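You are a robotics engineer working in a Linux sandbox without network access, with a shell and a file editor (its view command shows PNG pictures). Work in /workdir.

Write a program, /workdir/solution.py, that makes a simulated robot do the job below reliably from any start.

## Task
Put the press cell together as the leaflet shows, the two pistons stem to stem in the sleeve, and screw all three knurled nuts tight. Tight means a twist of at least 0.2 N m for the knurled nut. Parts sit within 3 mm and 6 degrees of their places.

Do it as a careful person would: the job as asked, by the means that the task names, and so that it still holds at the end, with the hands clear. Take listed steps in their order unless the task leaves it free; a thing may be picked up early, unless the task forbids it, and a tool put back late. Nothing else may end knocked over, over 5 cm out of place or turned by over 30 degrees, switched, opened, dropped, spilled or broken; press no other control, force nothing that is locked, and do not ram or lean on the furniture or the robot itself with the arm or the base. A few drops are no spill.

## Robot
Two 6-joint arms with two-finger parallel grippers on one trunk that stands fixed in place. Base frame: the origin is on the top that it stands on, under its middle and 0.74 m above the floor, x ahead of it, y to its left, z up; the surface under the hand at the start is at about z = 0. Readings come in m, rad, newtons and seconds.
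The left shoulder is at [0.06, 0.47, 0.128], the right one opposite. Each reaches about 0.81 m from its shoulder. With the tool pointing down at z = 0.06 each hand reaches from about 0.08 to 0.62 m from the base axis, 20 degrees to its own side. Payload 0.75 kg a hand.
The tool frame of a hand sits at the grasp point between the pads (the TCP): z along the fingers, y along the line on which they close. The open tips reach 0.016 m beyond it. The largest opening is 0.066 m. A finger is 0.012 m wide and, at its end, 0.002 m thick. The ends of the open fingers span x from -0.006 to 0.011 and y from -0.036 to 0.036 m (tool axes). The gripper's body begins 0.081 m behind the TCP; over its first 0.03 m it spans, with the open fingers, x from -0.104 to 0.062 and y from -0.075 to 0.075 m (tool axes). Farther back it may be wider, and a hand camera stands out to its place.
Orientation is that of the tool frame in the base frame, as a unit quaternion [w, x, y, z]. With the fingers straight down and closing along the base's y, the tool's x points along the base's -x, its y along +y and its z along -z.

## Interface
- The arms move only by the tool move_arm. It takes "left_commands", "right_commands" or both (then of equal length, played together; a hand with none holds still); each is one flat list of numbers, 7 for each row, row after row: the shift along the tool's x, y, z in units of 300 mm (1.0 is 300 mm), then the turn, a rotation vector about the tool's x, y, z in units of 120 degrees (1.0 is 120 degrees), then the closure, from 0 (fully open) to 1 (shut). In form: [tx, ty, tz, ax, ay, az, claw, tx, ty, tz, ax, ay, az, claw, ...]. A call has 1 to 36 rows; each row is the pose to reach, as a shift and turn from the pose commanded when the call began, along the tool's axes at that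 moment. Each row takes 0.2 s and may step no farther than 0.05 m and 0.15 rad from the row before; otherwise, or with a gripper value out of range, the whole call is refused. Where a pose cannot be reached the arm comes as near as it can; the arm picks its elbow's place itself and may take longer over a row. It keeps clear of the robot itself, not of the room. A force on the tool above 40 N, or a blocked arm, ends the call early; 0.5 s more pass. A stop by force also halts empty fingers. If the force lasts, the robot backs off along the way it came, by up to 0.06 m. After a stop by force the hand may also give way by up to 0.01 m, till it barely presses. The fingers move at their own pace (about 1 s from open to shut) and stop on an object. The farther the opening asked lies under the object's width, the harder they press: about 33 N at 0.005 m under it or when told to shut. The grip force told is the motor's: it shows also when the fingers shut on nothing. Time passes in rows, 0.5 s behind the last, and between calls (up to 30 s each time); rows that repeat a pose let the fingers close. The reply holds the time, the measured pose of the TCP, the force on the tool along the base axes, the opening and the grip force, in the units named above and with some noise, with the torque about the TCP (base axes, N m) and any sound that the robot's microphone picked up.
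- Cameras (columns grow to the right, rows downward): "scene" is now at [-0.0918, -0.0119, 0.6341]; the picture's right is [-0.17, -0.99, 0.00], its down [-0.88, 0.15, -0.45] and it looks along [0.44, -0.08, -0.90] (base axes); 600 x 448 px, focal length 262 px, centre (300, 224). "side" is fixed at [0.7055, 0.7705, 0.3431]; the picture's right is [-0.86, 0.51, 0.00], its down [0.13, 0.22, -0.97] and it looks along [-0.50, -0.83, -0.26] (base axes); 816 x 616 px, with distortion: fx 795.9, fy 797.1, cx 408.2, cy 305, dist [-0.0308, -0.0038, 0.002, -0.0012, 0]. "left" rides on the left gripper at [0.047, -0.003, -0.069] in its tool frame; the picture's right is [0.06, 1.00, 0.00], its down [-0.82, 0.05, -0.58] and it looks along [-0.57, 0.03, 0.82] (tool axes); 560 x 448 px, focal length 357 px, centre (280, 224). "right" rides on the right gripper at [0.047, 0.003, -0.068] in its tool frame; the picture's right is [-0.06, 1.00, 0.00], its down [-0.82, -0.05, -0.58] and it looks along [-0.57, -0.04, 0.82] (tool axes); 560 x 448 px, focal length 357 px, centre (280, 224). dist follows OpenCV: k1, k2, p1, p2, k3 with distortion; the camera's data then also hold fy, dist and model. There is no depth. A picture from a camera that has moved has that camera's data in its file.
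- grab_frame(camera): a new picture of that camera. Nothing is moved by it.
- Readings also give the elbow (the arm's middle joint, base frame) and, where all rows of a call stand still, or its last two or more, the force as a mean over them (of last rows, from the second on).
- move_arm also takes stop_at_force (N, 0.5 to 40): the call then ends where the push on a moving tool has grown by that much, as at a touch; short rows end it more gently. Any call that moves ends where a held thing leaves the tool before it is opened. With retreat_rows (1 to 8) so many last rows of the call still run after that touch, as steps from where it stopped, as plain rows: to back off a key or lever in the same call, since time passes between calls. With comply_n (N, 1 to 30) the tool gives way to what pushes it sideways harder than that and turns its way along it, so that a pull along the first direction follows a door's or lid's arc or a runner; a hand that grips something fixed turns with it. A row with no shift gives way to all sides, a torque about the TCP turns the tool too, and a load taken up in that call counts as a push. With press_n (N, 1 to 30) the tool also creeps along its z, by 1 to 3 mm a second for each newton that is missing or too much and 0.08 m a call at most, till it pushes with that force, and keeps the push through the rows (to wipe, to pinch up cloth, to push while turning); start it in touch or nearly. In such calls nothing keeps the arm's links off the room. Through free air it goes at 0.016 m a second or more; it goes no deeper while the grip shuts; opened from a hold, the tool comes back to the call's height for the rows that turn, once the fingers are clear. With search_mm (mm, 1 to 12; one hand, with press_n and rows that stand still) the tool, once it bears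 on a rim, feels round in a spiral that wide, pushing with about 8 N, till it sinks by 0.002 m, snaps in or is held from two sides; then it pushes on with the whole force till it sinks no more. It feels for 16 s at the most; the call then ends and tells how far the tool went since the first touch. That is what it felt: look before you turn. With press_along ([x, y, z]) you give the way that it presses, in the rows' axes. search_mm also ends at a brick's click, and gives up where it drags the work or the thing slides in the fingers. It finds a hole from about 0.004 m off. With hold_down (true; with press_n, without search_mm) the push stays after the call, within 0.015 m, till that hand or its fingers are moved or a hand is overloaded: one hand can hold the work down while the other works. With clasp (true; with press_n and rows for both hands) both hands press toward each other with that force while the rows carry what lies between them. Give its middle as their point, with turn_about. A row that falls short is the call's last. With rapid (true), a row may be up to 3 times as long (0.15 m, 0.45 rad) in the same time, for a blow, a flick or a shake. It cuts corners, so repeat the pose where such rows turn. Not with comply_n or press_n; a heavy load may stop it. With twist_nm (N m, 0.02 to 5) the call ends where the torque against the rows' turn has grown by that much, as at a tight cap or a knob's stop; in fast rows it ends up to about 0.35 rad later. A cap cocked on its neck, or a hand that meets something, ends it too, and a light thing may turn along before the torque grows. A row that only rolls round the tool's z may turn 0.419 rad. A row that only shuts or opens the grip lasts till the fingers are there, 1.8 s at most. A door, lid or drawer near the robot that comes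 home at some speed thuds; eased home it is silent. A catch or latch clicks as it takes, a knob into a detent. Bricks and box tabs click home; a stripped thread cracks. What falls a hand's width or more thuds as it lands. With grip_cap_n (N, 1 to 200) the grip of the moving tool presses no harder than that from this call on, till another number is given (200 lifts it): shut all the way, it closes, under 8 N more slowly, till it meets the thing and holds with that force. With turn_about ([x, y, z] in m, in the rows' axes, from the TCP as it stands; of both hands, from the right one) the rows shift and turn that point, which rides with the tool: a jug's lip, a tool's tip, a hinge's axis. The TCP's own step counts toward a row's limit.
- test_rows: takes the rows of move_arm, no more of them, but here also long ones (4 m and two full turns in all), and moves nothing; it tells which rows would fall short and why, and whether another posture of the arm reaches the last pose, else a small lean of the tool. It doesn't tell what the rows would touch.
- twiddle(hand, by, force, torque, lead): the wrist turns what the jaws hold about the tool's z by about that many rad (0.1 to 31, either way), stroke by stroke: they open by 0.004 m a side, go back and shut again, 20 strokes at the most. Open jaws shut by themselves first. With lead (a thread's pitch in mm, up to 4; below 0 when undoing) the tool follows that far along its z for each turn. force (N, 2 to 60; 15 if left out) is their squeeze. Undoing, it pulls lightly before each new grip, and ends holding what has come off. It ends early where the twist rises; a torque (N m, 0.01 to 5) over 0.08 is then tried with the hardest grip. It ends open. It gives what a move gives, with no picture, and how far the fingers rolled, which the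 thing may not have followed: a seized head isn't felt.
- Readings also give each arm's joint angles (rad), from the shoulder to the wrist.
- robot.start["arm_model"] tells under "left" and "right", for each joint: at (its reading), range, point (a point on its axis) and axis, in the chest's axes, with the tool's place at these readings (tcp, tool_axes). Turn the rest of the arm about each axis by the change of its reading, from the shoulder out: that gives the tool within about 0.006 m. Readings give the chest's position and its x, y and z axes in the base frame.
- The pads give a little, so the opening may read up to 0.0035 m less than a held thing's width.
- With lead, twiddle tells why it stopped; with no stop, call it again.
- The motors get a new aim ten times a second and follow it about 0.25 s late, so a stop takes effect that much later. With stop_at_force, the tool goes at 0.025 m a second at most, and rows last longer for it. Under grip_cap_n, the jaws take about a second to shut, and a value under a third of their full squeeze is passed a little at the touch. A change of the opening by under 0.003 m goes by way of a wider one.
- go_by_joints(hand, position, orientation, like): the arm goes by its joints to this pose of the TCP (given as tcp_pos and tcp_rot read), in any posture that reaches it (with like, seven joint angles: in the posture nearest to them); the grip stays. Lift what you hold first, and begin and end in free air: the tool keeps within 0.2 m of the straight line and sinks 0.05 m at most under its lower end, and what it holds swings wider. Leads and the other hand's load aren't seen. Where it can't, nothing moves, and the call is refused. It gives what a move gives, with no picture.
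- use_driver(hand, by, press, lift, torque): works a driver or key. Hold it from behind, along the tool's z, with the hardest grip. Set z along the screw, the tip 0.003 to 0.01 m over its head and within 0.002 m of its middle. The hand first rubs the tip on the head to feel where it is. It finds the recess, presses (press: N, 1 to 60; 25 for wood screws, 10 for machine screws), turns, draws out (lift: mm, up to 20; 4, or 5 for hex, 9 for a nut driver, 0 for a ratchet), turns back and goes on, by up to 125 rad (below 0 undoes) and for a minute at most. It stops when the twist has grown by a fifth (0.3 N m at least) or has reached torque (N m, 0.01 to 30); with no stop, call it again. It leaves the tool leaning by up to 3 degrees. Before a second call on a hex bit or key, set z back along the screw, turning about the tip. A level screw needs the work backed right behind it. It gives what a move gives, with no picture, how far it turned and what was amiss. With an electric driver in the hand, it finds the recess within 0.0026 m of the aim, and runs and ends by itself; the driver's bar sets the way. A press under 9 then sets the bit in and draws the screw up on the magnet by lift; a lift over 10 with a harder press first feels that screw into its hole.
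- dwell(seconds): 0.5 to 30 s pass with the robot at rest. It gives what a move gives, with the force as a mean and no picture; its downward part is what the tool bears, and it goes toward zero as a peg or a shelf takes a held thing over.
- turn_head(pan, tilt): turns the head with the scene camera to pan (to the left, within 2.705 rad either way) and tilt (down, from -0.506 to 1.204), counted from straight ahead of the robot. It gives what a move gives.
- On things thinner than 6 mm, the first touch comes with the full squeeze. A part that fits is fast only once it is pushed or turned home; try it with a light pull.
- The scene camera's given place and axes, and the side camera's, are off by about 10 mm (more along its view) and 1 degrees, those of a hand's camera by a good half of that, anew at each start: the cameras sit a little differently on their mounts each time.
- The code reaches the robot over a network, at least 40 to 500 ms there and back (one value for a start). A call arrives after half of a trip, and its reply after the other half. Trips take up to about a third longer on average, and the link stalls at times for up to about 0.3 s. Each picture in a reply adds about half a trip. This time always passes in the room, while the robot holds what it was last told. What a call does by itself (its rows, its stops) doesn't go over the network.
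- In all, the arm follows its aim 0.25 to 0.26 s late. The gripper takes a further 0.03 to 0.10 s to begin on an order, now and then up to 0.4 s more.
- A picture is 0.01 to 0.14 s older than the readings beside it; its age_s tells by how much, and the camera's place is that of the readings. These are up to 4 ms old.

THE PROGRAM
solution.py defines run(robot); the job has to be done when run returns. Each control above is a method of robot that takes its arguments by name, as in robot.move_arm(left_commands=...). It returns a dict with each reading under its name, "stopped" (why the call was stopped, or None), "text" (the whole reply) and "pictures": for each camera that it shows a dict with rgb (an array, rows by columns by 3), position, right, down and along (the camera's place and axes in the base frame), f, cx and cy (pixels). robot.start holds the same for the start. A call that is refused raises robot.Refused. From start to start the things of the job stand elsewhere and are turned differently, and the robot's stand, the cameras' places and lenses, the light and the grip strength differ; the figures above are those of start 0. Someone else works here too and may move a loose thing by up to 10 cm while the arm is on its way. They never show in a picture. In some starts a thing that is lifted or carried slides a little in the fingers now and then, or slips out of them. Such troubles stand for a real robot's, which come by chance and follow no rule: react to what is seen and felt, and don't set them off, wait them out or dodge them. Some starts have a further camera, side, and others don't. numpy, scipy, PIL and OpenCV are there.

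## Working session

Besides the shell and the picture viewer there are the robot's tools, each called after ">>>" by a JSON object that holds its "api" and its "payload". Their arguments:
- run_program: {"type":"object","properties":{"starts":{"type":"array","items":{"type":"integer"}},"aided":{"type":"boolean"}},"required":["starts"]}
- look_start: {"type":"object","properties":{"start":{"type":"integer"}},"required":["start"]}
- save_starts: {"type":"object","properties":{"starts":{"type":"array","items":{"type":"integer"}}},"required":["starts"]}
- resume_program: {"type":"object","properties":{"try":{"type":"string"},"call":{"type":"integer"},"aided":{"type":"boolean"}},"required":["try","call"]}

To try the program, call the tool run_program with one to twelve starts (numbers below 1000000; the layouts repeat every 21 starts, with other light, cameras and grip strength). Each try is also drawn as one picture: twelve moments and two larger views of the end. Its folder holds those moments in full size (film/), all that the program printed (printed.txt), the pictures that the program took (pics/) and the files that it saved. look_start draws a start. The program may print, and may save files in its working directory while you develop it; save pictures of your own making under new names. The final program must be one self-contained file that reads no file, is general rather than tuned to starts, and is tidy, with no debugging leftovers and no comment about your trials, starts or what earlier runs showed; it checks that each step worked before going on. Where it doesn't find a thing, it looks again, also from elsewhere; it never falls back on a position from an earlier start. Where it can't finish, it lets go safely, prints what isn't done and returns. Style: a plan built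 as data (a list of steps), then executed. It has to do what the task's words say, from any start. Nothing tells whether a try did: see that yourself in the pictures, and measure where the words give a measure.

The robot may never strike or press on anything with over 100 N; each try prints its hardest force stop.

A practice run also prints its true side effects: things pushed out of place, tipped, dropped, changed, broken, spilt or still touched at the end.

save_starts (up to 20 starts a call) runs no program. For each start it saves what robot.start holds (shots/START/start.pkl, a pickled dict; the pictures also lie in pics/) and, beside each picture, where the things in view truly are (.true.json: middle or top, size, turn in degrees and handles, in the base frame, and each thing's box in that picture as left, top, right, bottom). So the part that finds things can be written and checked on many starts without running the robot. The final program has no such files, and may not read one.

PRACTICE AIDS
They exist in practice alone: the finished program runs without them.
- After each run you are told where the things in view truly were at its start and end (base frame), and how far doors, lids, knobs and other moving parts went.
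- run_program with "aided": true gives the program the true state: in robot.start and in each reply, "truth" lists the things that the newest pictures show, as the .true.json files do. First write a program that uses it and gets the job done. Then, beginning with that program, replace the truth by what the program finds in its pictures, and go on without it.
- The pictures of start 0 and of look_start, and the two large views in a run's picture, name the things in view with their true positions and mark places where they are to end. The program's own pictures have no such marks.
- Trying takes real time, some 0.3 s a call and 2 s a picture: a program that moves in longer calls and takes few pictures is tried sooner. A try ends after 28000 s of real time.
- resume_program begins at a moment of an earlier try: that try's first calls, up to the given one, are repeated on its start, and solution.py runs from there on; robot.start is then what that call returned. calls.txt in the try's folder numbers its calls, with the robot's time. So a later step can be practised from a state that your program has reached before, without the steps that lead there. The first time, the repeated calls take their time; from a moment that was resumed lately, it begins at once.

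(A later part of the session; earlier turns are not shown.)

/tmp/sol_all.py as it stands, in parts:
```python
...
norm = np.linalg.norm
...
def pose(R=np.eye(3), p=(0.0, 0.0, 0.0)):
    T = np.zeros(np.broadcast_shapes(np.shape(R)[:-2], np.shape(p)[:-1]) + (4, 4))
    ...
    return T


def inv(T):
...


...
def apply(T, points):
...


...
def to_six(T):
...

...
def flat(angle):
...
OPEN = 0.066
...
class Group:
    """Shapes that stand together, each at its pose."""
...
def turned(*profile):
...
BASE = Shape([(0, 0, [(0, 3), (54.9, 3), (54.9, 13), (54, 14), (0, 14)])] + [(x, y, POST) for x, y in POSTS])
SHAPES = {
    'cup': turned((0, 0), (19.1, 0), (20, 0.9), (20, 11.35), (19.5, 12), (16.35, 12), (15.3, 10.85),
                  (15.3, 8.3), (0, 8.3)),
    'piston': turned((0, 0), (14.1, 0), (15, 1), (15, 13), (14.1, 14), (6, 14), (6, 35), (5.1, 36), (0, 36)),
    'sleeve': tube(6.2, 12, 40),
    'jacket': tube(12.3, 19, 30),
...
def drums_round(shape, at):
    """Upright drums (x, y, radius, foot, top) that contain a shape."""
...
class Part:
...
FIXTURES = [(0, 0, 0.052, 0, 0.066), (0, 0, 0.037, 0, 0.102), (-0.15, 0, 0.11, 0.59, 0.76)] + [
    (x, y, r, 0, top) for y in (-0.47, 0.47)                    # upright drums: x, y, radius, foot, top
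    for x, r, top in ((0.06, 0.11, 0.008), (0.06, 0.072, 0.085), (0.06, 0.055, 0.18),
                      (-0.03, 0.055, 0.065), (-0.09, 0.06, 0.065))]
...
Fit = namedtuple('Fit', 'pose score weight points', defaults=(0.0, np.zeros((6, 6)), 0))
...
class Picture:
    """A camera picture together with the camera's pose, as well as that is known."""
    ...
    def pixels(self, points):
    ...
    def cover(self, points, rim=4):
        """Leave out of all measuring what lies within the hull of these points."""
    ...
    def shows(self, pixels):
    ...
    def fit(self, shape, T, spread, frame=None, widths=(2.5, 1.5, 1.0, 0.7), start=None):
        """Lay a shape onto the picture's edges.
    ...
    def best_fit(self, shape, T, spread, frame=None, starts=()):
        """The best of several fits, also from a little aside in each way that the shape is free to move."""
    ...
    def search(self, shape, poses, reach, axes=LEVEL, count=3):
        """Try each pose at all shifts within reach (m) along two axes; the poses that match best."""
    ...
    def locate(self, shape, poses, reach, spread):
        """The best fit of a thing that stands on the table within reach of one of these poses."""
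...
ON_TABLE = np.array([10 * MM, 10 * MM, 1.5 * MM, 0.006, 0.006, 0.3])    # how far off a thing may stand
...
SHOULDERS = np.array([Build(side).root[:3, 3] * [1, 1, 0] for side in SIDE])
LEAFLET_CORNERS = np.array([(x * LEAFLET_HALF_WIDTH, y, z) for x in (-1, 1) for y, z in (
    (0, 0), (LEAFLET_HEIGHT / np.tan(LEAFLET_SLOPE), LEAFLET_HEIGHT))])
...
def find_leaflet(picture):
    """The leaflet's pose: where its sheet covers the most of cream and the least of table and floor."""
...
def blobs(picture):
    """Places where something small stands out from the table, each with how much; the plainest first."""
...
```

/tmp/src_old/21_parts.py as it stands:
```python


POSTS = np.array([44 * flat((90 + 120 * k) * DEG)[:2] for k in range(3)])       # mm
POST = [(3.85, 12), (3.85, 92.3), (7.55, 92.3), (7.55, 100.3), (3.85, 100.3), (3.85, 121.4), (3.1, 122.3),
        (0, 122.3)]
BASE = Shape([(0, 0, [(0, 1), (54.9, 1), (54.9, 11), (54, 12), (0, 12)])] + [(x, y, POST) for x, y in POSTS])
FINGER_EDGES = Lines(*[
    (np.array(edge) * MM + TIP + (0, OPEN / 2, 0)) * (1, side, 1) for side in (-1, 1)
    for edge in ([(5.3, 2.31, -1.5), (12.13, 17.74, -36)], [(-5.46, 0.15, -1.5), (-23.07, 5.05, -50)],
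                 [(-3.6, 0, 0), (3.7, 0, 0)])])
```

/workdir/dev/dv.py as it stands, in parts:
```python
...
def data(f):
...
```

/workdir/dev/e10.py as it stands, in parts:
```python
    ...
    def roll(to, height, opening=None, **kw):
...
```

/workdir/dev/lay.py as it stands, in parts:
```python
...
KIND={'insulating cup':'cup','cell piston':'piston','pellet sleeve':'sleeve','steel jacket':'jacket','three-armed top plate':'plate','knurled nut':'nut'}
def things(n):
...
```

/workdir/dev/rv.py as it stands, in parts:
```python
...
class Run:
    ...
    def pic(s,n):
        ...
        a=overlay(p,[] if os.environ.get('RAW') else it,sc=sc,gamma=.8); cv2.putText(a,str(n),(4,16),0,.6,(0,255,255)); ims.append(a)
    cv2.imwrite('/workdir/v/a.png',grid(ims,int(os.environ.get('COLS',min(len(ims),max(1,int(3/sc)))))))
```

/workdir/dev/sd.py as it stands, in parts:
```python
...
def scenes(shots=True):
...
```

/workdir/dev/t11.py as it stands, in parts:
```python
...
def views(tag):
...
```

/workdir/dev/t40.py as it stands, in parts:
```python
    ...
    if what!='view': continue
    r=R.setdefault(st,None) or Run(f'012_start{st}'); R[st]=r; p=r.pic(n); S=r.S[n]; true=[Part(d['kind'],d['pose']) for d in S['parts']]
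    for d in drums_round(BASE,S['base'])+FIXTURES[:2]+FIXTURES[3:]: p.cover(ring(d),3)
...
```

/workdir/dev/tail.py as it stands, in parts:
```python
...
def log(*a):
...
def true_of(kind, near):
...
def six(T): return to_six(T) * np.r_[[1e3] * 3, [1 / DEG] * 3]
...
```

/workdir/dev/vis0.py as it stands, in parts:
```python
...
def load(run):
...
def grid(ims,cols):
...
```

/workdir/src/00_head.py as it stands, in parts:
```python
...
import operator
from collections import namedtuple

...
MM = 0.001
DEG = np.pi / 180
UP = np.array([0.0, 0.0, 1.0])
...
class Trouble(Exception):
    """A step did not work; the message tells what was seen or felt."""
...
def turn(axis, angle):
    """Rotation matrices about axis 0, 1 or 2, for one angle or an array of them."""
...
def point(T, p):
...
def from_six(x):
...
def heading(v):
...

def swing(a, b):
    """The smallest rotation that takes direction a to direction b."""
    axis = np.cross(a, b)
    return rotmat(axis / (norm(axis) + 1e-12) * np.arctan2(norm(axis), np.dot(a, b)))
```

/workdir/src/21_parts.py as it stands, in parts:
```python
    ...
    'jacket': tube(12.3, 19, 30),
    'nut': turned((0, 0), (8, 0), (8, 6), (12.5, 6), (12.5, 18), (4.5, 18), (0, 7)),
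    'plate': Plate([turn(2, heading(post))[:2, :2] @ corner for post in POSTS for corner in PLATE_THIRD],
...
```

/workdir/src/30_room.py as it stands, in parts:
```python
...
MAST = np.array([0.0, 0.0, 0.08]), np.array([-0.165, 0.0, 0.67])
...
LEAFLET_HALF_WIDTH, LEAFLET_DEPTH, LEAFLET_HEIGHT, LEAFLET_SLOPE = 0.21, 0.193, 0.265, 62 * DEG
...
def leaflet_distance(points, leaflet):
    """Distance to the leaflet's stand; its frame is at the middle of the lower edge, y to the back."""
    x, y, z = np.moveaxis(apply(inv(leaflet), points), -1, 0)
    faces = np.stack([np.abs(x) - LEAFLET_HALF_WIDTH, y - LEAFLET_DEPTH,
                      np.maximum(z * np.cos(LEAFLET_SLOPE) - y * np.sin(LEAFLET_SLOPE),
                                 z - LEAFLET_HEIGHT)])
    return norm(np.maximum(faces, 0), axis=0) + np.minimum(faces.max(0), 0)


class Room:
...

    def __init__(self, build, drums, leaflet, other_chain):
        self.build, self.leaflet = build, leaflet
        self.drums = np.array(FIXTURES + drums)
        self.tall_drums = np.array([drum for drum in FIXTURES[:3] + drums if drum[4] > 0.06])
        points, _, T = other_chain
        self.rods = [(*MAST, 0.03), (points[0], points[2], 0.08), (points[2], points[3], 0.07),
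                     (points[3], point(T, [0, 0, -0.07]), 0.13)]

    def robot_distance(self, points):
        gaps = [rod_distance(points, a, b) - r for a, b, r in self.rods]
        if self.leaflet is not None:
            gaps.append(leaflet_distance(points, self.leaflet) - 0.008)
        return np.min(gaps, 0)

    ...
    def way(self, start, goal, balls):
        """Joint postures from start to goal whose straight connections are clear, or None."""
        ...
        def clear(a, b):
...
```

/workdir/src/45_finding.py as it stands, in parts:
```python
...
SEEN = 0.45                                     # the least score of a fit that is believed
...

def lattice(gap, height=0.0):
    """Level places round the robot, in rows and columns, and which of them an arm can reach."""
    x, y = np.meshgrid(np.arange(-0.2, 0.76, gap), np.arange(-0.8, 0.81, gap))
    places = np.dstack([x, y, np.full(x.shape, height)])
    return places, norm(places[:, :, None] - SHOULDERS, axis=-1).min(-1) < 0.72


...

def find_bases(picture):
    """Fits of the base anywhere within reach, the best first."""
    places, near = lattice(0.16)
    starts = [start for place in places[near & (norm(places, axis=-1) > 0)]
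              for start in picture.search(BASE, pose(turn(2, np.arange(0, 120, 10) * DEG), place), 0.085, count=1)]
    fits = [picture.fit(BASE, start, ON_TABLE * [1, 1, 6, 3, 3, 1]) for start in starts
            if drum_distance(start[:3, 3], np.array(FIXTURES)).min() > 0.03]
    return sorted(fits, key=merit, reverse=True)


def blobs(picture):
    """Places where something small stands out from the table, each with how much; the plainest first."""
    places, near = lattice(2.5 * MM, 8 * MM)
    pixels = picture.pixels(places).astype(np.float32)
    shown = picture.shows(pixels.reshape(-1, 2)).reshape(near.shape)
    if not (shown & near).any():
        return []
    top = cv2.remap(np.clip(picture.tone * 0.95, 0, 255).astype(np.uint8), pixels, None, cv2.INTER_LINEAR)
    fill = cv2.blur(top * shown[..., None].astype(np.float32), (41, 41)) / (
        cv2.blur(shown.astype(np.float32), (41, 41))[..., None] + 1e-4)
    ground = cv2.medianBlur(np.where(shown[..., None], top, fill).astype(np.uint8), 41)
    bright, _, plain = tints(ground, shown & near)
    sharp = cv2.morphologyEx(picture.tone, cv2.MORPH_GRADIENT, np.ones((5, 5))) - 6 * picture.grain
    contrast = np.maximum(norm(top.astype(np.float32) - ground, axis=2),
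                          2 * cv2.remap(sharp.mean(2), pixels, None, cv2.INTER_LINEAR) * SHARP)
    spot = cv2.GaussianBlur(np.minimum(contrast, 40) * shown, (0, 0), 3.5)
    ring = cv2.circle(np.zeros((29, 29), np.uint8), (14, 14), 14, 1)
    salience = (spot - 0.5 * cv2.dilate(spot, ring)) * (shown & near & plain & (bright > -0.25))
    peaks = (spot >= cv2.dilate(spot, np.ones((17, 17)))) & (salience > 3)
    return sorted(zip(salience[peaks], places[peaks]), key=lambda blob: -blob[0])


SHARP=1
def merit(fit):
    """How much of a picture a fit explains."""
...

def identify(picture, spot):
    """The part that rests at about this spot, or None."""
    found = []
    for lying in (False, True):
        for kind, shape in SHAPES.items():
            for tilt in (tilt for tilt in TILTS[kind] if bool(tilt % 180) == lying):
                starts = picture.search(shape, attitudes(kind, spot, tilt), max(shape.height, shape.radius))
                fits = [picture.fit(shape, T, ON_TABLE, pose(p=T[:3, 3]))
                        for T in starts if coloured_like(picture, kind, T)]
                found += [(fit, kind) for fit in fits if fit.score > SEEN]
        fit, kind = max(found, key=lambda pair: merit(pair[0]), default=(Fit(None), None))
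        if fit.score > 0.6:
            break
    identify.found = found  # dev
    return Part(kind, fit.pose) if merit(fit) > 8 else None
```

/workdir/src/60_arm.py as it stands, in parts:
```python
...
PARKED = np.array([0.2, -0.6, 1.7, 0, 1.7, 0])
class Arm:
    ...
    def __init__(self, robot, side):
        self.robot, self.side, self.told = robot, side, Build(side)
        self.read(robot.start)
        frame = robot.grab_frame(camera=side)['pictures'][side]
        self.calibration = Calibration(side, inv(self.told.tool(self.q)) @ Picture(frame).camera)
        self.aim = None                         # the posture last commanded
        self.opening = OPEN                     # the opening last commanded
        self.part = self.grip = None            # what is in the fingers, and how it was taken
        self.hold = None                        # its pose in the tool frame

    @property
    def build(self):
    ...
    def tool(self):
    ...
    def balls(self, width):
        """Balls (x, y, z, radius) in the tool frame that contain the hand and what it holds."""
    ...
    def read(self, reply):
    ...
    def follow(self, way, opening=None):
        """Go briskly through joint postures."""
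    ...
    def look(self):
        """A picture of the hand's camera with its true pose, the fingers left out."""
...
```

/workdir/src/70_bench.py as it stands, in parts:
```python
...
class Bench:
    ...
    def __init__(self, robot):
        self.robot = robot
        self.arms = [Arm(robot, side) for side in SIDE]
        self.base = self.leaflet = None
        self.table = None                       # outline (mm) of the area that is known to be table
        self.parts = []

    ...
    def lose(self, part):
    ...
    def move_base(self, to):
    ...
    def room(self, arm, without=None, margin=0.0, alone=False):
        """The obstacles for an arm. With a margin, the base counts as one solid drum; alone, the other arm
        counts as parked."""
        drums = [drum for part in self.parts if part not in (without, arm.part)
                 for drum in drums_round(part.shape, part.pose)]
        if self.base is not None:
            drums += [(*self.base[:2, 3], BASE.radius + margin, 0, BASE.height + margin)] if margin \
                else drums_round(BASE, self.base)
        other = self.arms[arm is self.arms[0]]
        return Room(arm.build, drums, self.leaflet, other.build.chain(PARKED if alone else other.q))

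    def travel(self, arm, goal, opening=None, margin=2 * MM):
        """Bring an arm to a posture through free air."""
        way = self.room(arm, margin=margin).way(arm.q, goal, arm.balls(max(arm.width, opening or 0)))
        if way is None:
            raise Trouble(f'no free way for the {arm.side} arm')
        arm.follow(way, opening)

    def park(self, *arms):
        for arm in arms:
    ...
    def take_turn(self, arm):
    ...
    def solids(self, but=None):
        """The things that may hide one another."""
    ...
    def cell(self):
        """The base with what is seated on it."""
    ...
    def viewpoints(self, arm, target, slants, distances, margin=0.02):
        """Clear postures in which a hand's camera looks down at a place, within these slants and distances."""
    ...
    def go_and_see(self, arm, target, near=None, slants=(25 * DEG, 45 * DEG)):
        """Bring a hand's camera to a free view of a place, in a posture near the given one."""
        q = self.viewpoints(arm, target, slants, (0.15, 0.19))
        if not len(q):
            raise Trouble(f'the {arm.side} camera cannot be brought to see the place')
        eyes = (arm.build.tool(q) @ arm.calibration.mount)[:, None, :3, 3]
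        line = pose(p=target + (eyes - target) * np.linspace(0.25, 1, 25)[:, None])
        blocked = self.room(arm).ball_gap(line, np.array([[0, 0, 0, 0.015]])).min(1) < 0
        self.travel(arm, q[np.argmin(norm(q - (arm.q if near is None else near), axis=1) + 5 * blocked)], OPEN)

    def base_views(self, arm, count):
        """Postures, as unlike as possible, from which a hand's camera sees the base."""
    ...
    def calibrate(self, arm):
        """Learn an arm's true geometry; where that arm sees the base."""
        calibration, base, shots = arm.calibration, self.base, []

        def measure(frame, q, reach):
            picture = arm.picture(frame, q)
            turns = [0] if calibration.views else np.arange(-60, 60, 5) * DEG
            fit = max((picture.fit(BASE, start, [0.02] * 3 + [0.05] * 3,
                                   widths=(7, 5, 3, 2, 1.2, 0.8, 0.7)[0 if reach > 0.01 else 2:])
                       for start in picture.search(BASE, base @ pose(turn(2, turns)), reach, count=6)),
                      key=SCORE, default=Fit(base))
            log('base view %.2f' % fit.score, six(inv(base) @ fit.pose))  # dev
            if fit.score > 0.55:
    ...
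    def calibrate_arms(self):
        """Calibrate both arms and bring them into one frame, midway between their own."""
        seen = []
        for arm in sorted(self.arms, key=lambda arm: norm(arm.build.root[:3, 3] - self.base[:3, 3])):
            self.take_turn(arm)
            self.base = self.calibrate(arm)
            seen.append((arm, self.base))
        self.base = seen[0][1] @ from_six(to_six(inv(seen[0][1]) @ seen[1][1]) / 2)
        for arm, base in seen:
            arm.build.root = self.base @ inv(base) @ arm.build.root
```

```bash
cd /workdir/dev && cat > t41.py <<'E'
from rv import *
ims=[]
def ring(d): return np.array([(*(np.array(d[:2])+d[2]*flat(a)[:2]),z) for a in np.arange(0,6.28,.4) for z in d[3:]])
for st,n in [(6,50),(8,54),(8,56),(12,57),(12,55),(11,46)]:
    r=Run(f'012_start{st}'); p=r.pic(n); S=r.S[n]
    for d in drums_round(BASE,S['base'])+FIXTURES[:2]+FIXTURES[3:]: p.cover(ring(d),3)
    a=p.rgb[:,:,::-1].copy(); a[p.covered>0,2]=200
    for sal,pl in blobs(p): x,y=p.pixels(pl[None])[0].astype(int); cv2.circle(a,(x,y),10,(0,0,255)); cv2.putText(a,'%.0f'%sal,(x+8,y-8),0,.5,(0,255,255))
    ims.append(a)
cv2.imwrite('/workdir/v/a.png',grid(ims,3))
E
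timeout 500 python3 t41.py
```

```text
(no output)
```

View /workdir/v/a.png

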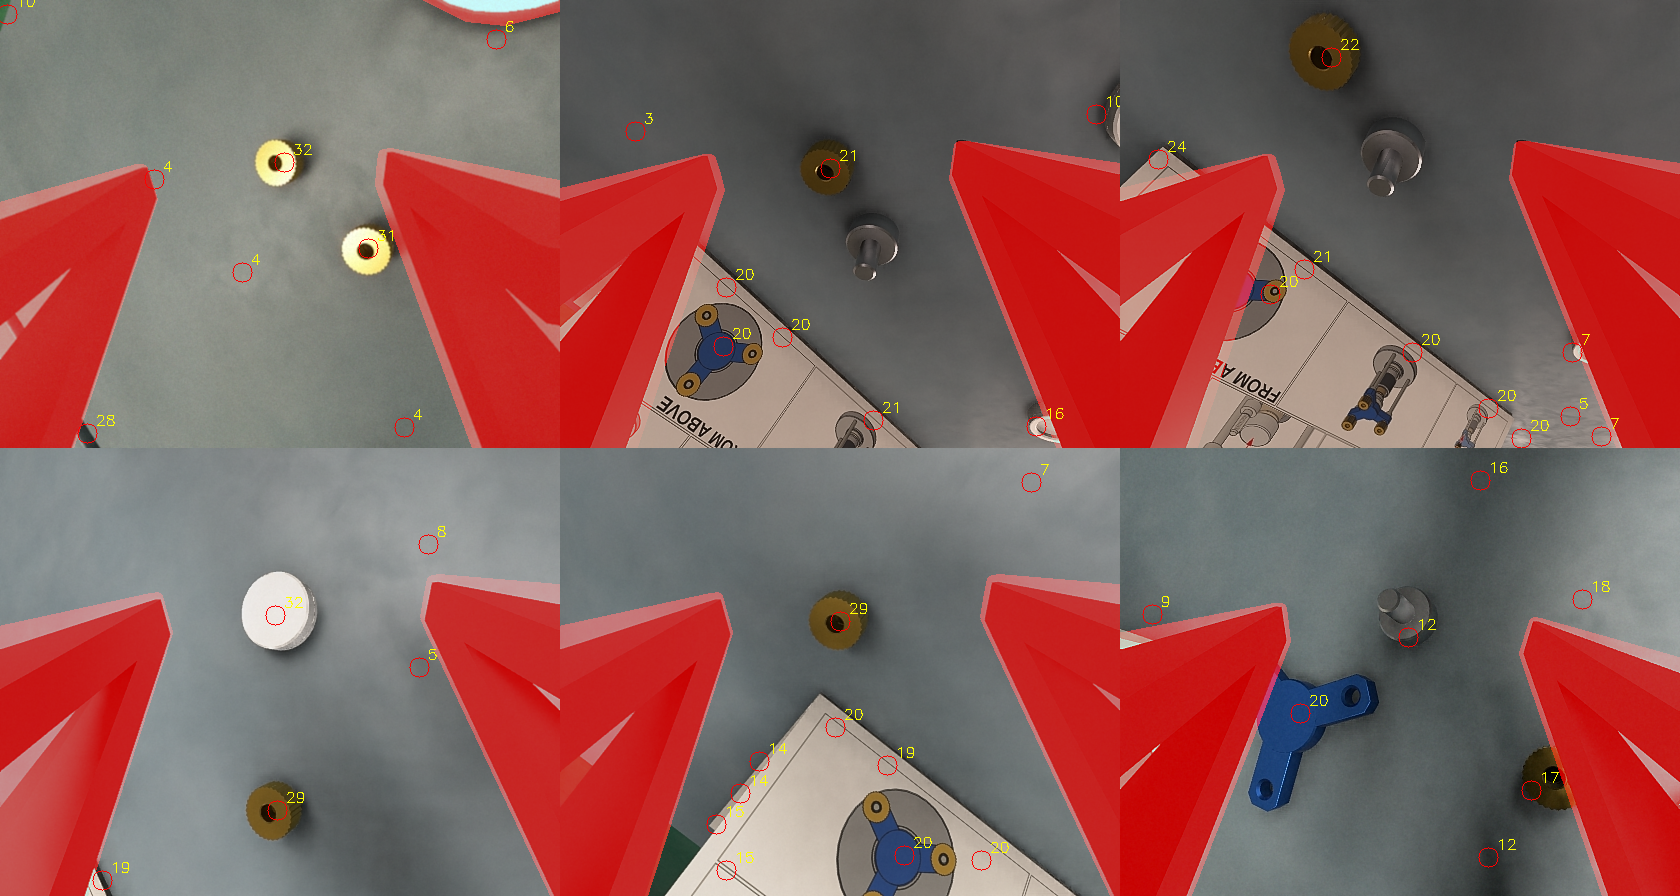

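```bash
cd /workdir/dev && cat > t42.py <<'E'
from rv import *
V=pickle.load(open('/tmp/v12.pkl','rb')); R={}; P=[]
for st,n,k,T,f,F,what in V:
    r=R.setdefault(st,None) or Run(f'012_start{st}'); R[st]=r; p=r.pic(n)
    for d in r.S[n]['parts']:
        if d['kind']=='nut' and norm(d['pose'][:3,3]-p.camera[:3,3])<.26 and p.shows(p.pixels(apply(d['pose'],SHAPES['nut'].cloud))).all(): P.append((p,d['pose']))
print(len(P))
np.set_printoptions(precision=2)
for R_,h,H in [(12.5,4.5,18),(12.5,4.2,18),(12.5,3.9,18),(12.2,4.2,18),(12.2,3.9,18),(12.0,4.0,18),(12.8,4.2,18),(12.5,3.6,18)]:
    sh=turned((0, 0), (8, 0), (8, 6), (R_, 6), (R_, H), (h, H), (0, 7))
    f=[p.locate(sh,[T],.012,ON_TABLE) for p,T in P]; s=np.array([x.score for x in f])
    print(R_,h,H,np.percentile(s,[0,10,50,90]),'z %.2f'%(np.mean([x.pose[2,3] for x in f])*1e3),np.mean([x.points for x in f]))
E
timeout 500 python3 t42.py
```

```text
31
12.5 4.5 18 [0.56 0.61 0.71 0.77] z 0.48 55.38709677419355
12.5 4.2 18 [0.42 0.62 0.7  0.76] z 0.44 55.03225806451613
12.5 3.9 18 [0.4  0.53 0.66 0.75] z 0.50 54.16129032258065
12.2 4.2 18 [0.35 0.44 0.52 0.64] z 0.38 54.58064516129032
12.2 3.9 18 [0.34 0.41 0.52 0.65] z 0.34 53.83870967741935
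12.0 4.0 18 [0.39 0.43 0.5  0.59] z 0.15 53.806451612903224
12.8 4.2 18 [0.72 0.74 0.77 0.82] z -0.09 55.38709677419355
12.5 3.6 18 [0.33 0.51 0.67 0.73] z 0.56 53.41935483870968
```

```bash
cd /workdir/dev && sed -i 's/^for R_,h,H in .*/for R_,h,H,Z in [(12.7,4.3,18,6),(12.8,4.4,18,6),(12.9,4.3,18,6),(13,4.3,18,6),(12.8,4.3,18,6.5),(12.8,4.3,18,5.5),(12.8,4.3,18,7),(12.8,4.6,18,6)]:/; s/(8, 6), (R_, 6)/(8, Z), (R_, Z)/; s/print(R_,h,H,/print(R_,h,H,Z,/' t42.py; timeout 500 python3 t42.py
```

```text
31
12.7 4.3 18 6 [0.69 0.72 0.77 0.81] z 0.09 55.32258064516129
12.8 4.4 18 6 [0.73 0.75 0.79 0.81] z -0.09 55.83870967741935
12.9 4.3 18 6 [0.72 0.75 0.79 0.82] z -0.17 55.67741935483871
13 4.3 18 6 [0.73 0.75 0.79 0.82] z -0.23 55.87096774193548
12.8 4.3 18 6.5 [0.72 0.74 0.8  0.82] z 0.08 55.354838709677416
12.8 4.3 18 5.5 [0.63 0.71 0.76 0.78] z -0.27 56.03225806451613
12.8 4.3 18 7 [0.68 0.74 0.78 0.8 ] z 0.47 55.645161290322584
12.8 4.6 18 6 [0.7  0.74 0.79 0.81] z -0.07 56.0
```

```bash
cd /workdir && sed -i "s/'nut': turned((0, 0), (8, 0), (8, 6), (12.5, 6), (12.5, 18), (4.5, 18), (0, 7)),/'nut': turned((0, 0), (8, 0), (8, 6.2), (12.8, 6.2), (12.8, 18), (4.4, 18), (0, 7)),/" src/21_parts.py && cd dev && cat > t43.py <<'E'
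from lay import *
for n in range(21):
    th=things(n)+(things(n+21) if n<19 else []); seen=set(); s=[]
    for t in th:
        if t['name'] in KIND or t['name'] in('press cell base','leaflet') or t['name'] in seen: continue
        c=np.array(t['centre']); d=norm(SHOULDERS[:,:2]-c[:2],axis=1).min()
        if d<.95: seen.add(t['name']); s.append('%s(%.2f,%.2f,z%.2f d%.2f)'%(t['name'][:14],*c,d))
    print(n,*s)
E
timeout 100 python3 t43.py
```

```text
0
1
2
3
4
5
6
7
8
9
10
11
12
13
14
15
16
17
18
19
20
```

```bash
cd /workdir/dev && cat > t44.py <<'E'
from sd import *
import time
C=pickle.load(open('/tmp/c36.pkl','rb')); np.set_printoptions(precision=1)
SP=np.array([.01,.01,.02,.02,.02,.02])
for name,f,(B,LF,parts) in scenes()[:24]:
    p=Picture(data(f)); L,F=C[name]; t=time.time()
    G=Group([(q.shape,q.pose) for q in parts]+[(BASE,B)]); st=pose(p=(F.pose-B)[:3,3])
    f0=p.fit(Group([(BASE,B)]),pose(),SP,p.camera,start=st)
    f1=p.best_fit(G,pose(),SP,p.camera,[f0.pose,p.fit(G,pose(),SP,p.camera,(6,4,2.5),f0.pose).pose])
    c0=p.camera; p.camera=inv(f1.pose)@p.camera; t=time.time()-t; L2=find_leaflet(p)
    e=lambda L:norm(apply(L,LEAFLET_CORNERS)-apply(LF,LEAFLET_CORNERS),axis=1).max()*1e3
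    print(name,'%.2f %.2f'%(f0.score,f1.score),to_six(inv(c0)@p.camera)*np.r_[[1e3]*3,[57.3]*3],'leaflet %.0f -> %.0f'%(e(L),e(L2)),'%.1fs'%t)
E
timeout 560 python3 t44.py
```

```text
r0 0.80 0.79 [ -8.6  -4.  -17.7   0.4  -0.1  -0.2] leaflet 16 -> 11 0.9s
r1 0.85 0.85 [-0.2  1.3  1.4  0.4 -0.2 -0.1] leaflet 5 -> 9 0.9s
r2 0.79 0.76 [  4.4   5.6 -21.9  -0.6  -0.6  -0.5] leaflet 20 -> 7 1.0s
r3 0.81 0.80 [-3.  -1.2 -4.7  0.6  0.1  0.3] leaflet 20 -> 8 0.9s
r4 0.79 0.76 [ 6.   1.2  0.8 -0.1  0.8  0.5] leaflet 27 -> 7 0.9s
r5 0.81 0.80 [-1.3  0.4  8.   0.  -0.4 -0.2] leaflet 13 -> 8 0.9s
r6 0.85 0.78 [ -1.6  -1.  -16.4   0.4   0.9   0.7] leaflet 29 -> 9 1.4s
r7 0.81 0.83 [  3.9  -0.5 -15.8  -0.3  -0.   -1.2] leaflet 3 -> 10 0.9s
r8 0.70 0.71 [  5.1   5.3 -12.2   0.    1.2  -0.3] leaflet 23 -> 8 0.9s
r9 0.76 0.79 [  1.3   2.2 -14.3   0.2   0.7  -0.5] leaflet 10 -> 8 1.3s
r10 0.82 0.81 [ 2.8 -3.2 -0.8  0.4 -0.1 -1.1] leaflet 9 -> 9 0.9s
r11 0.79 0.81 [ 7.4  4.6 -7.  -0.1  0.4  0.4] leaflet 72 -> 73 1.0s
r12 0.77 0.78 [ -3.3   7.1 -26.8  -0.6   0.1  -0.1] leaflet 17 -> 8 0.9s
r19 0.74 0.77 [ -2.6   2.1 -10.7   0.8  -0.4   0.4] leaflet 21 -> 6 0.9s
s12 0.74 0.78 [ -3.    7.3 -26.4  -0.6   0.   -0.2] leaflet 18 -> 8 0.9s
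s13 0.79 0.82 [-0.1  4.3 -2.5  0.1 -0.1 -0.1] leaflet 898 -> 897 0.9s
s14 0.68 0.72 [ 1.7 -0.8  8.8 -0.  -0.  -0.1] leaflet 25 -> 12 0.9s
s15 0.80 0.83 [ 1.4 -0.3 -2.4  0.1 -0.3  1.4] leaflet 71 -> 81 1.0s
s16 0.83 0.81 [ 1.9 -3.1 -6.   0.5 -0.6  1.6] leaflet 25 -> 7 1.1s
s17 0.78 0.79 [-1.   2.4 -2.7 -0.4  0.4 -0. ] leaflet 55 -> 59 1.0s
s18 0.80 0.80 [  2.2  -4.5 -10.6  -0.1  -1.   -0.2] leaflet 14 -> 10 1.0s
s19 0.75 0.77 [ -3.7   1.2 -10.5   0.8  -0.3   0.3] leaflet 21 -> 7 1.0s
s20 0.77 0.78 [-4.7 -3.2 -0.2  0.7 -0.6 -1.2] leaflet 26 -> 11 1.5s
s21 0.83 0.82 [ 4.6  3.7  4.  -0.6  0.8 -0.1] leaflet 23 -> 9 0.9s
```

```bash
cd /workdir && python3 - <<'E'
def sub(p,a,b,n=1):
    s=open(p).read(); assert a in s,(p,a); open(p,'w').write(s.replace(a,b,n))
p='src/45_finding.py'
sub(p,''' * SHARP)''',')'); sub(p,'SHARP=1\n','')
sub(p,'''    salience = (spot - 0.5 * cv2.dilate(spot, ring)) * (shown & near & plain & (bright > -0.25))
    peaks = (spot >= cv2.dilate(spot, np.ones((17, 17)))) & (salience > 3)
''','''    line = np.max([np.minimum(np.roll(spot, step, (0, 1)), np.roll(spot, -step, (0, 1)))
                   for step in np.argwhere(ring[:15]) - 14], 0)
    salience = (spot - 0.4 * cv2.dilate(spot, ring) - 0.3 * line) * (shown & near & plain & (bright > -0.25))
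    peaks = (spot >= cv2.dilate(spot, np.ones((17, 17)))) & (salience > 8)
''')
p='src/30_room.py'
sub(p,'''    def __init__(self, build, drums, leaflet, other_chain):
        self.build, self.leaflet = build, leaflet
''','''    def __init__(self, build, drums, leaflet, leaflet_margin, other_chain):
        self.build, self.leaflet, self.leaflet_margin = build, leaflet, leaflet_margin
''')
sub(p,'''        if self.leaflet is not None:
            gaps.append(leaflet_distance(points, self.leaflet) - 0.008)
        return np.min(gaps, 0)''','''        return np.min([*gaps, leaflet_distance(points, self.leaflet) - self.leaflet_margin], 0)''')
sub(p,'''    x, y, z = np.moveaxis(apply(inv(leaflet), points), -1, 0)
''','''    if leaflet is None:
        return np.full(points.shape[:-1], np.inf)
    x, y, z = np.moveaxis(apply(inv(leaflet), points), -1, 0)
''')
p='src/70_bench.py'
sub(p,'''        self.base = self.leaflet = None
''','''        self.calibrated = False
        self.head_error = pose()                # the head camera's true pose in its told one
        self.base = self.leaflet = None
        self.leaflet_margin = 30 * MM
''')
sub(p,'self.leaflet, other.build','self.leaflet, self.leaflet_margin,\n                    other.build')
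sub(p,'''        arm.follow(way, opening)
''','''        arm.follow(way, opening)
        arm.free_height = arm.tool[2, 3]
''')
sub(p,'''        self.base = seen[0][1] @ from_six(to_six(inv(seen[0][1]) @ seen[1][1]) / 2)
        for arm, base in seen:
            arm.build.root = self.base @ inv(base) @ arm.build.root''','''        apart = to_six(inv(seen[0][1]) @ seen[1][1])
        log('arms apart', six(from_six(apart)))  # dev
        if norm(apart[:3]) > 20 * MM or abs(apart[5]) > 3 * DEG:
            raise Trouble('the two hands saw the base in different places')
        self.base, self.calibrated = seen[0][1] @ from_six(apart / 2), True
        for arm, base in seen:
            arm.build.root = self.base @ inv(base) @ arm.build.root''')
sub(p,'''        calibration, base, shots = arm.calibration, self.base, []
''','''        calibration, base, shots = arm.calibration, self.base, []
        calibration.views.clear()
''')
p='src/60_arm.py'
sub(p,'''        self.hold = None                        # its pose in the tool frame
''','''        self.hold = None                        # its pose in the tool frame
        self.free_height = 0.0                  # the height from which the tool last went down to its work
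''')
E
cat > src/72_survey.py <<'E'


# ---------------------------------------------------------------- taking stock

STOCK = Counter(cup=2, piston=2, sleeve=1, jacket=1, plate=1, nut=3)
PANS = (0.0, 0.9, -0.9)
BALL = np.array([np.array(way) / norm(way) for way in itertools.product((-1, 0, 1), repeat=3) if any(way)])


def cover_drums(picture, drums):
    for x, y, radius, foot, top in drums:
        picture.cover(np.array([(x, y, z) + radius * flat(a) for a in np.arange(0, 6.28, 0.4) for z in (foot, top)]), 3)


def cover_known(bench, picture):
    """Leave out of a picture all that is accounted for."""
    cover_drums(picture, [drum for drum in FIXTURES if drum[3] == 0] + drums_round(BASE, bench.base))
    picture.cover(np.vstack([MAST[0] + share * (MAST[1] - MAST[0]) + 0.03 * BALL for share in (0, 0.7)]))
    if bench.leaflet is not None:
        picture.cover(apply(bench.leaflet, LEAFLET_STAND))
    for arm in bench.arms:
        if np.abs(arm.q - PARKED).max() < 0.1:
            for *centre, radius in arm.balls(arm.width):
                picture.cover(point(arm.tool, centre) + radius * BALL)
    for part in bench.parts:
        picture.cover(apply(part.pose, part.shape.cloud), 2)


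def overview(bench, pan=0.0):
    """A picture of the table from the head, with the arms out of the way."""
    bench.park(*bench.arms)
    bench.robot.turn_head(pan=pan, tilt=1.2)
    picture = Picture(bench.robot.grab_frame(camera='scene')['pictures']['scene'])
    picture.camera = picture.camera @ bench.head_error
    return picture


def find_base(bench):
    """Find the leaflet and the base from the head, and calibrate the arms on the base."""
    bench.base = bench.leaflet = None
    for pan in PANS:
        picture = overview(bench, pan)
        if bench.leaflet is None:
            bench.leaflet = find_leaflet(picture)
        if bench.leaflet is not None:
            picture.cover(apply(bench.leaflet, LEAFLET_CORNERS), 2)
        if bench.base is None:
            fit = best_base(picture)
            log('base in overview %.2f' % fit.score, fit.pose[:3, 3] * 1e3, true_of('press cell base', UP))  # dev
            bench.base = levelled(fit.pose) if fit.score > 0.55 else None
        if bench.base is not None and bench.leaflet is not None:
            break
    if bench.base is None:
        raise Trouble('the base is nowhere to be seen')
    bench.calibrate_arms()


def follow_base(bench):
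    """See from the head whether the cell has been moved."""
    turns = pose(turn(2, np.arange(-60, 60, 6) * DEG))
    fit = overview(bench).locate(bench.cell(), bench.base @ turns, 0.11, ON_TABLE)
    log('cell in overview %.2f' % fit.score, six(inv(bench.base) @ fit.pose))  # dev
    move = to_six(inv(bench.base) @ fit.pose)
    if fit.score > 0.55 and (norm(move[:3]) > 5 * MM or abs(move[5]) > 5 * DEG):
        bench.move_base(levelled(fit.pose))


def align_head(bench):
    """Learn the head camera's true seat from the things that the hands have measured."""
    picture, things = overview(bench), Group(bench.solids())
    spread = np.array([10 * MM, 10 * MM, 20 * MM, 0.02, 0.02, 0.02])
    starts = [picture.fit(things, pose(), spread, picture.camera, (6, 4, 2.5), T @ inv(bench.base)).pose
              for T in picture.search(BASE, [bench.base], 0.04)]
    fit = picture.best_fit(things, pose(), spread, picture.camera, starts)
    log('head %.2f' % fit.score, six(inv(picture.camera) @ inv(fit.pose) @ picture.camera))  # dev
    if fit.score > 0.55:
        bench.head_error = bench.head_error @ inv(picture.camera) @ inv(fit.pose) @ picture.camera
        picture.camera = inv(fit.pose) @ picture.camera
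        leaflet = find_leaflet(picture)
        if leaflet is not None:
            bench.leaflet, bench.leaflet_margin = leaflet, 10 * MM


def take_stock(bench, picture, aim=None):
    """Note the parts in a hand's picture that are not known yet; round the place aimed at, look harder."""
    cover_known(bench, picture)
    spots = [spot for spot in blobs(picture) if norm(spot - picture.camera[:3, 3]) < 0.24]
    for spot in spots + ([] if aim is None else [aim]):
        part = picture.shows(picture.pixels(spot[None]))[0] and identify(
            picture, spot, thorough=aim is not None and norm(spot - aim) < 0.04)
        if not part or any(norm(part.middle - other.middle) < 0.02 for other in bench.parts):
            continue
        log('found', part.kind, part.middle * 1e3, 'tilt %.0f' % (np.arccos(part.pose[2, 2]) / DEG), identify.note, true_of(part.kind, part.middle))  # dev
        picture.cover(apply(part.pose, part.shape.cloud), 2)
        moved = [other for other in bench.parts if other.kind == part.kind and not other.seated]
        if moved and not missing(bench)[part.kind]:
            bench.lose(min(moved, key=lambda other: norm(other.middle - part.middle)))
        if missing(bench)[part.kind]:
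            bench.parts.append(part)


def missing(bench):
    return STOCK - Counter(part.kind for part in bench.parts)


def inspect(bench, spots):
    """Look closely at places, about in their order, until no part is missing."""
    here = SHOULDERS[0]
    while spots and missing(bench):
        likely = range(min(len(spots), sum(missing(bench).values())))
        here = spots.pop(min(likely, key=lambda k: norm(spots[k] - here) + (spots[k][1] * here[1] < 0)))
        if any(norm((here - part.middle)[:2]) < part.shape.radius + 8 * MM for part in bench.parts):
            continue
        log('inspect', here * 1e3)  # dev
        for arm in sorted(bench.arms, key=lambda arm: norm(arm.build.root[:3, 3] - here)):
            bench.take_turn(arm)
            if bench.go_and_see(arm, here):
                take_stock(bench, arm.look(), here)
                break


def find_parts(bench):
    """Look for the missing parts: where the head sees something, and then with the hands all over the table."""
    for pan in PANS:
        if missing(bench):
            picture = overview(bench, pan)
            cover_known(bench, picture)
            inspect(bench, blobs(picture)[:sum(missing(bench).values()) + 5])
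    places, near = lattice(0.14, 8 * MM)
    inspect(bench, sorted(places[near], key=lambda place: norm(place - bench.base[:3, 3]))[:24])
    if missing(bench):
        raise Trouble('not to be found: ' + ', '.join(missing(bench).elements()))


def survey(bench):
    """Find whatever is not known yet, or not any more."""
    if not bench.calibrated:
        find_base(bench)
    find_parts(bench)
    if bench.table is None:
        align_head(bench)
        stood_on = [*(part.middle for part in bench.parts), bench.base[:3, 3], *SHOULDERS, *(SHOULDERS + (0.1, 0, 0))]
        bench.table = cv2.convexHull((np.array(stood_on)[:, :2] / MM).astype(np.float32))
E
python3 - <<'E'
def sub(p,a,b,n=1):
    s=open(p).read(); assert a in s,(p,a); open(p,'w').write(s.replace(a,b,n))
sub('src/00_head.py','import namedtuple','import Counter, namedtuple')
sub('src/00_head.py','def swing(a, b):','''def levelled(T):
    """A pose set down flat on the table."""
    return pose(turn(2, heading(T[:3, 0])), T[:3, 3] * [1, 1, 0])


def swing(a, b):''')
p='src/45_finding.py'
sub(p,'''

def lattice''','''
LEAFLET_STAND = np.vstack([LEAFLET_CORNERS, LEAFLET_CORNERS[::2] + (0, LEAFLET_DEPTH, 0)])


def lattice'''); sub(p,'''))])

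LEAFLET_STAND''','''))])
LEAFLET_STAND''')
sub(p,'''def find_bases(picture):
    """Fits of the base anywhere within reach, the best first."""''','''def best_base(picture):
    """The best fit of the base anywhere within reach."""''')
sub(p,"return sorted(fits, key=merit, reverse=True)","return max(fits, key=merit, default=Fit(pose()))")
sub(p,"from the table, each with how much; the plainest first","from the table, the plainest first")
sub(p,"return sorted(zip(salience[peaks], places[peaks]), key=lambda blob: -blob[0])","return list(places[peaks][np.argsort(-salience[peaks])])")
sub(p,'''def identify(picture, spot):
    """The part that rests at about this spot, or None."""
    found = []
    for lying in (False, True):''','''def identify(picture, spot, thorough):
    """The part that rests at about this spot, or None. Unless thorough, only a plain one that stands upright."""
    found = []
    for lying in (False, True)[:1 + thorough]:''')
sub(p,'''                found += [(fit, kind) for fit in fits if fit.score > SEEN]
        fit, kind = max(found, key=lambda pair: merit(pair[0]), default=(Fit(None), None))
        if fit.score > 0.6:
            break
    identify.found = found  # dev
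    return Part(kind, fit.pose) if merit(fit) > 8 else None''','''                favour = 1.3 if (kind, tilt) == ('cup', 0) else 1.0     # a white cup's hollow shows only faintly
                found += [(merit(fit) * favour, fit.score, Part(kind, fit.pose)) for fit in fits if fit.score > 0.5]
        worth, score, part = max(found, key=lambda entry: entry[0], default=(0, 0, None))
        identify.note = ' '.join('%s%.0f:%.2f/%.0f' % (p.kind[:3], p.pose[2, 2], s, w) for w, s, p in sorted(found, key=lambda e: -e[0])[:5])  # dev
        if score > 0.6 and worth > 12:
            return part
    return part if thorough and worth > 10 else None''')
p='src/70_bench.py'
sub(p,'''in a posture near the given one."""
        q = self.viewpoints(arm, target, slants, (0.15, 0.19))
        if not len(q):
            raise Trouble(f'the {arm.side} camera cannot be brought to see the place')
''','''in a posture near the given one; whether it can."""
        q = self.viewpoints(arm, target, slants, (0.15, 0.19))
        if not len(q):
            return False
''')
sub(p,''' + 5 * blocked)], OPEN)
''',''' + 5 * blocked)], OPEN)
        return True
''')
E
sed -n 1,12p src/45_finding.py
```

```text
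# ---------------------------------------------------------------- finding things in pictures

SEEN = 0.45                                     # the least score of a fit that is believed
ON_TABLE = np.array([10 * MM, 10 * MM, 1.5 * MM, 0.006, 0.006, 0.3])    # how far off a thing may stand
# bounds on how much warmer than the table a part looks, at the 25th and the 90th percentile of its pixels
WARMTH = {'nut': ((-0.1, 0.36), (1, 2)), 'sleeve': ((0.1, 0.15), (0.4, 0.45)), 'plate': ((-2, -2), (-0.2, 0.1))}
GREY = ((-0.15, -0.1), (0.13, 0.2))
SHOULDERS = np.array([Build(side).root[:3, 3] * [1, 1, 0] for side in SIDE])
LEAFLET_CORNERS = np.array([(x * LEAFLET_HALF_WIDTH, y, z) for x in (-1, 1) for y, z in (
    (0, 0), (LEAFLET_HEIGHT / np.tan(LEAFLET_SLOPE), LEAFLET_HEIGHT))])
```

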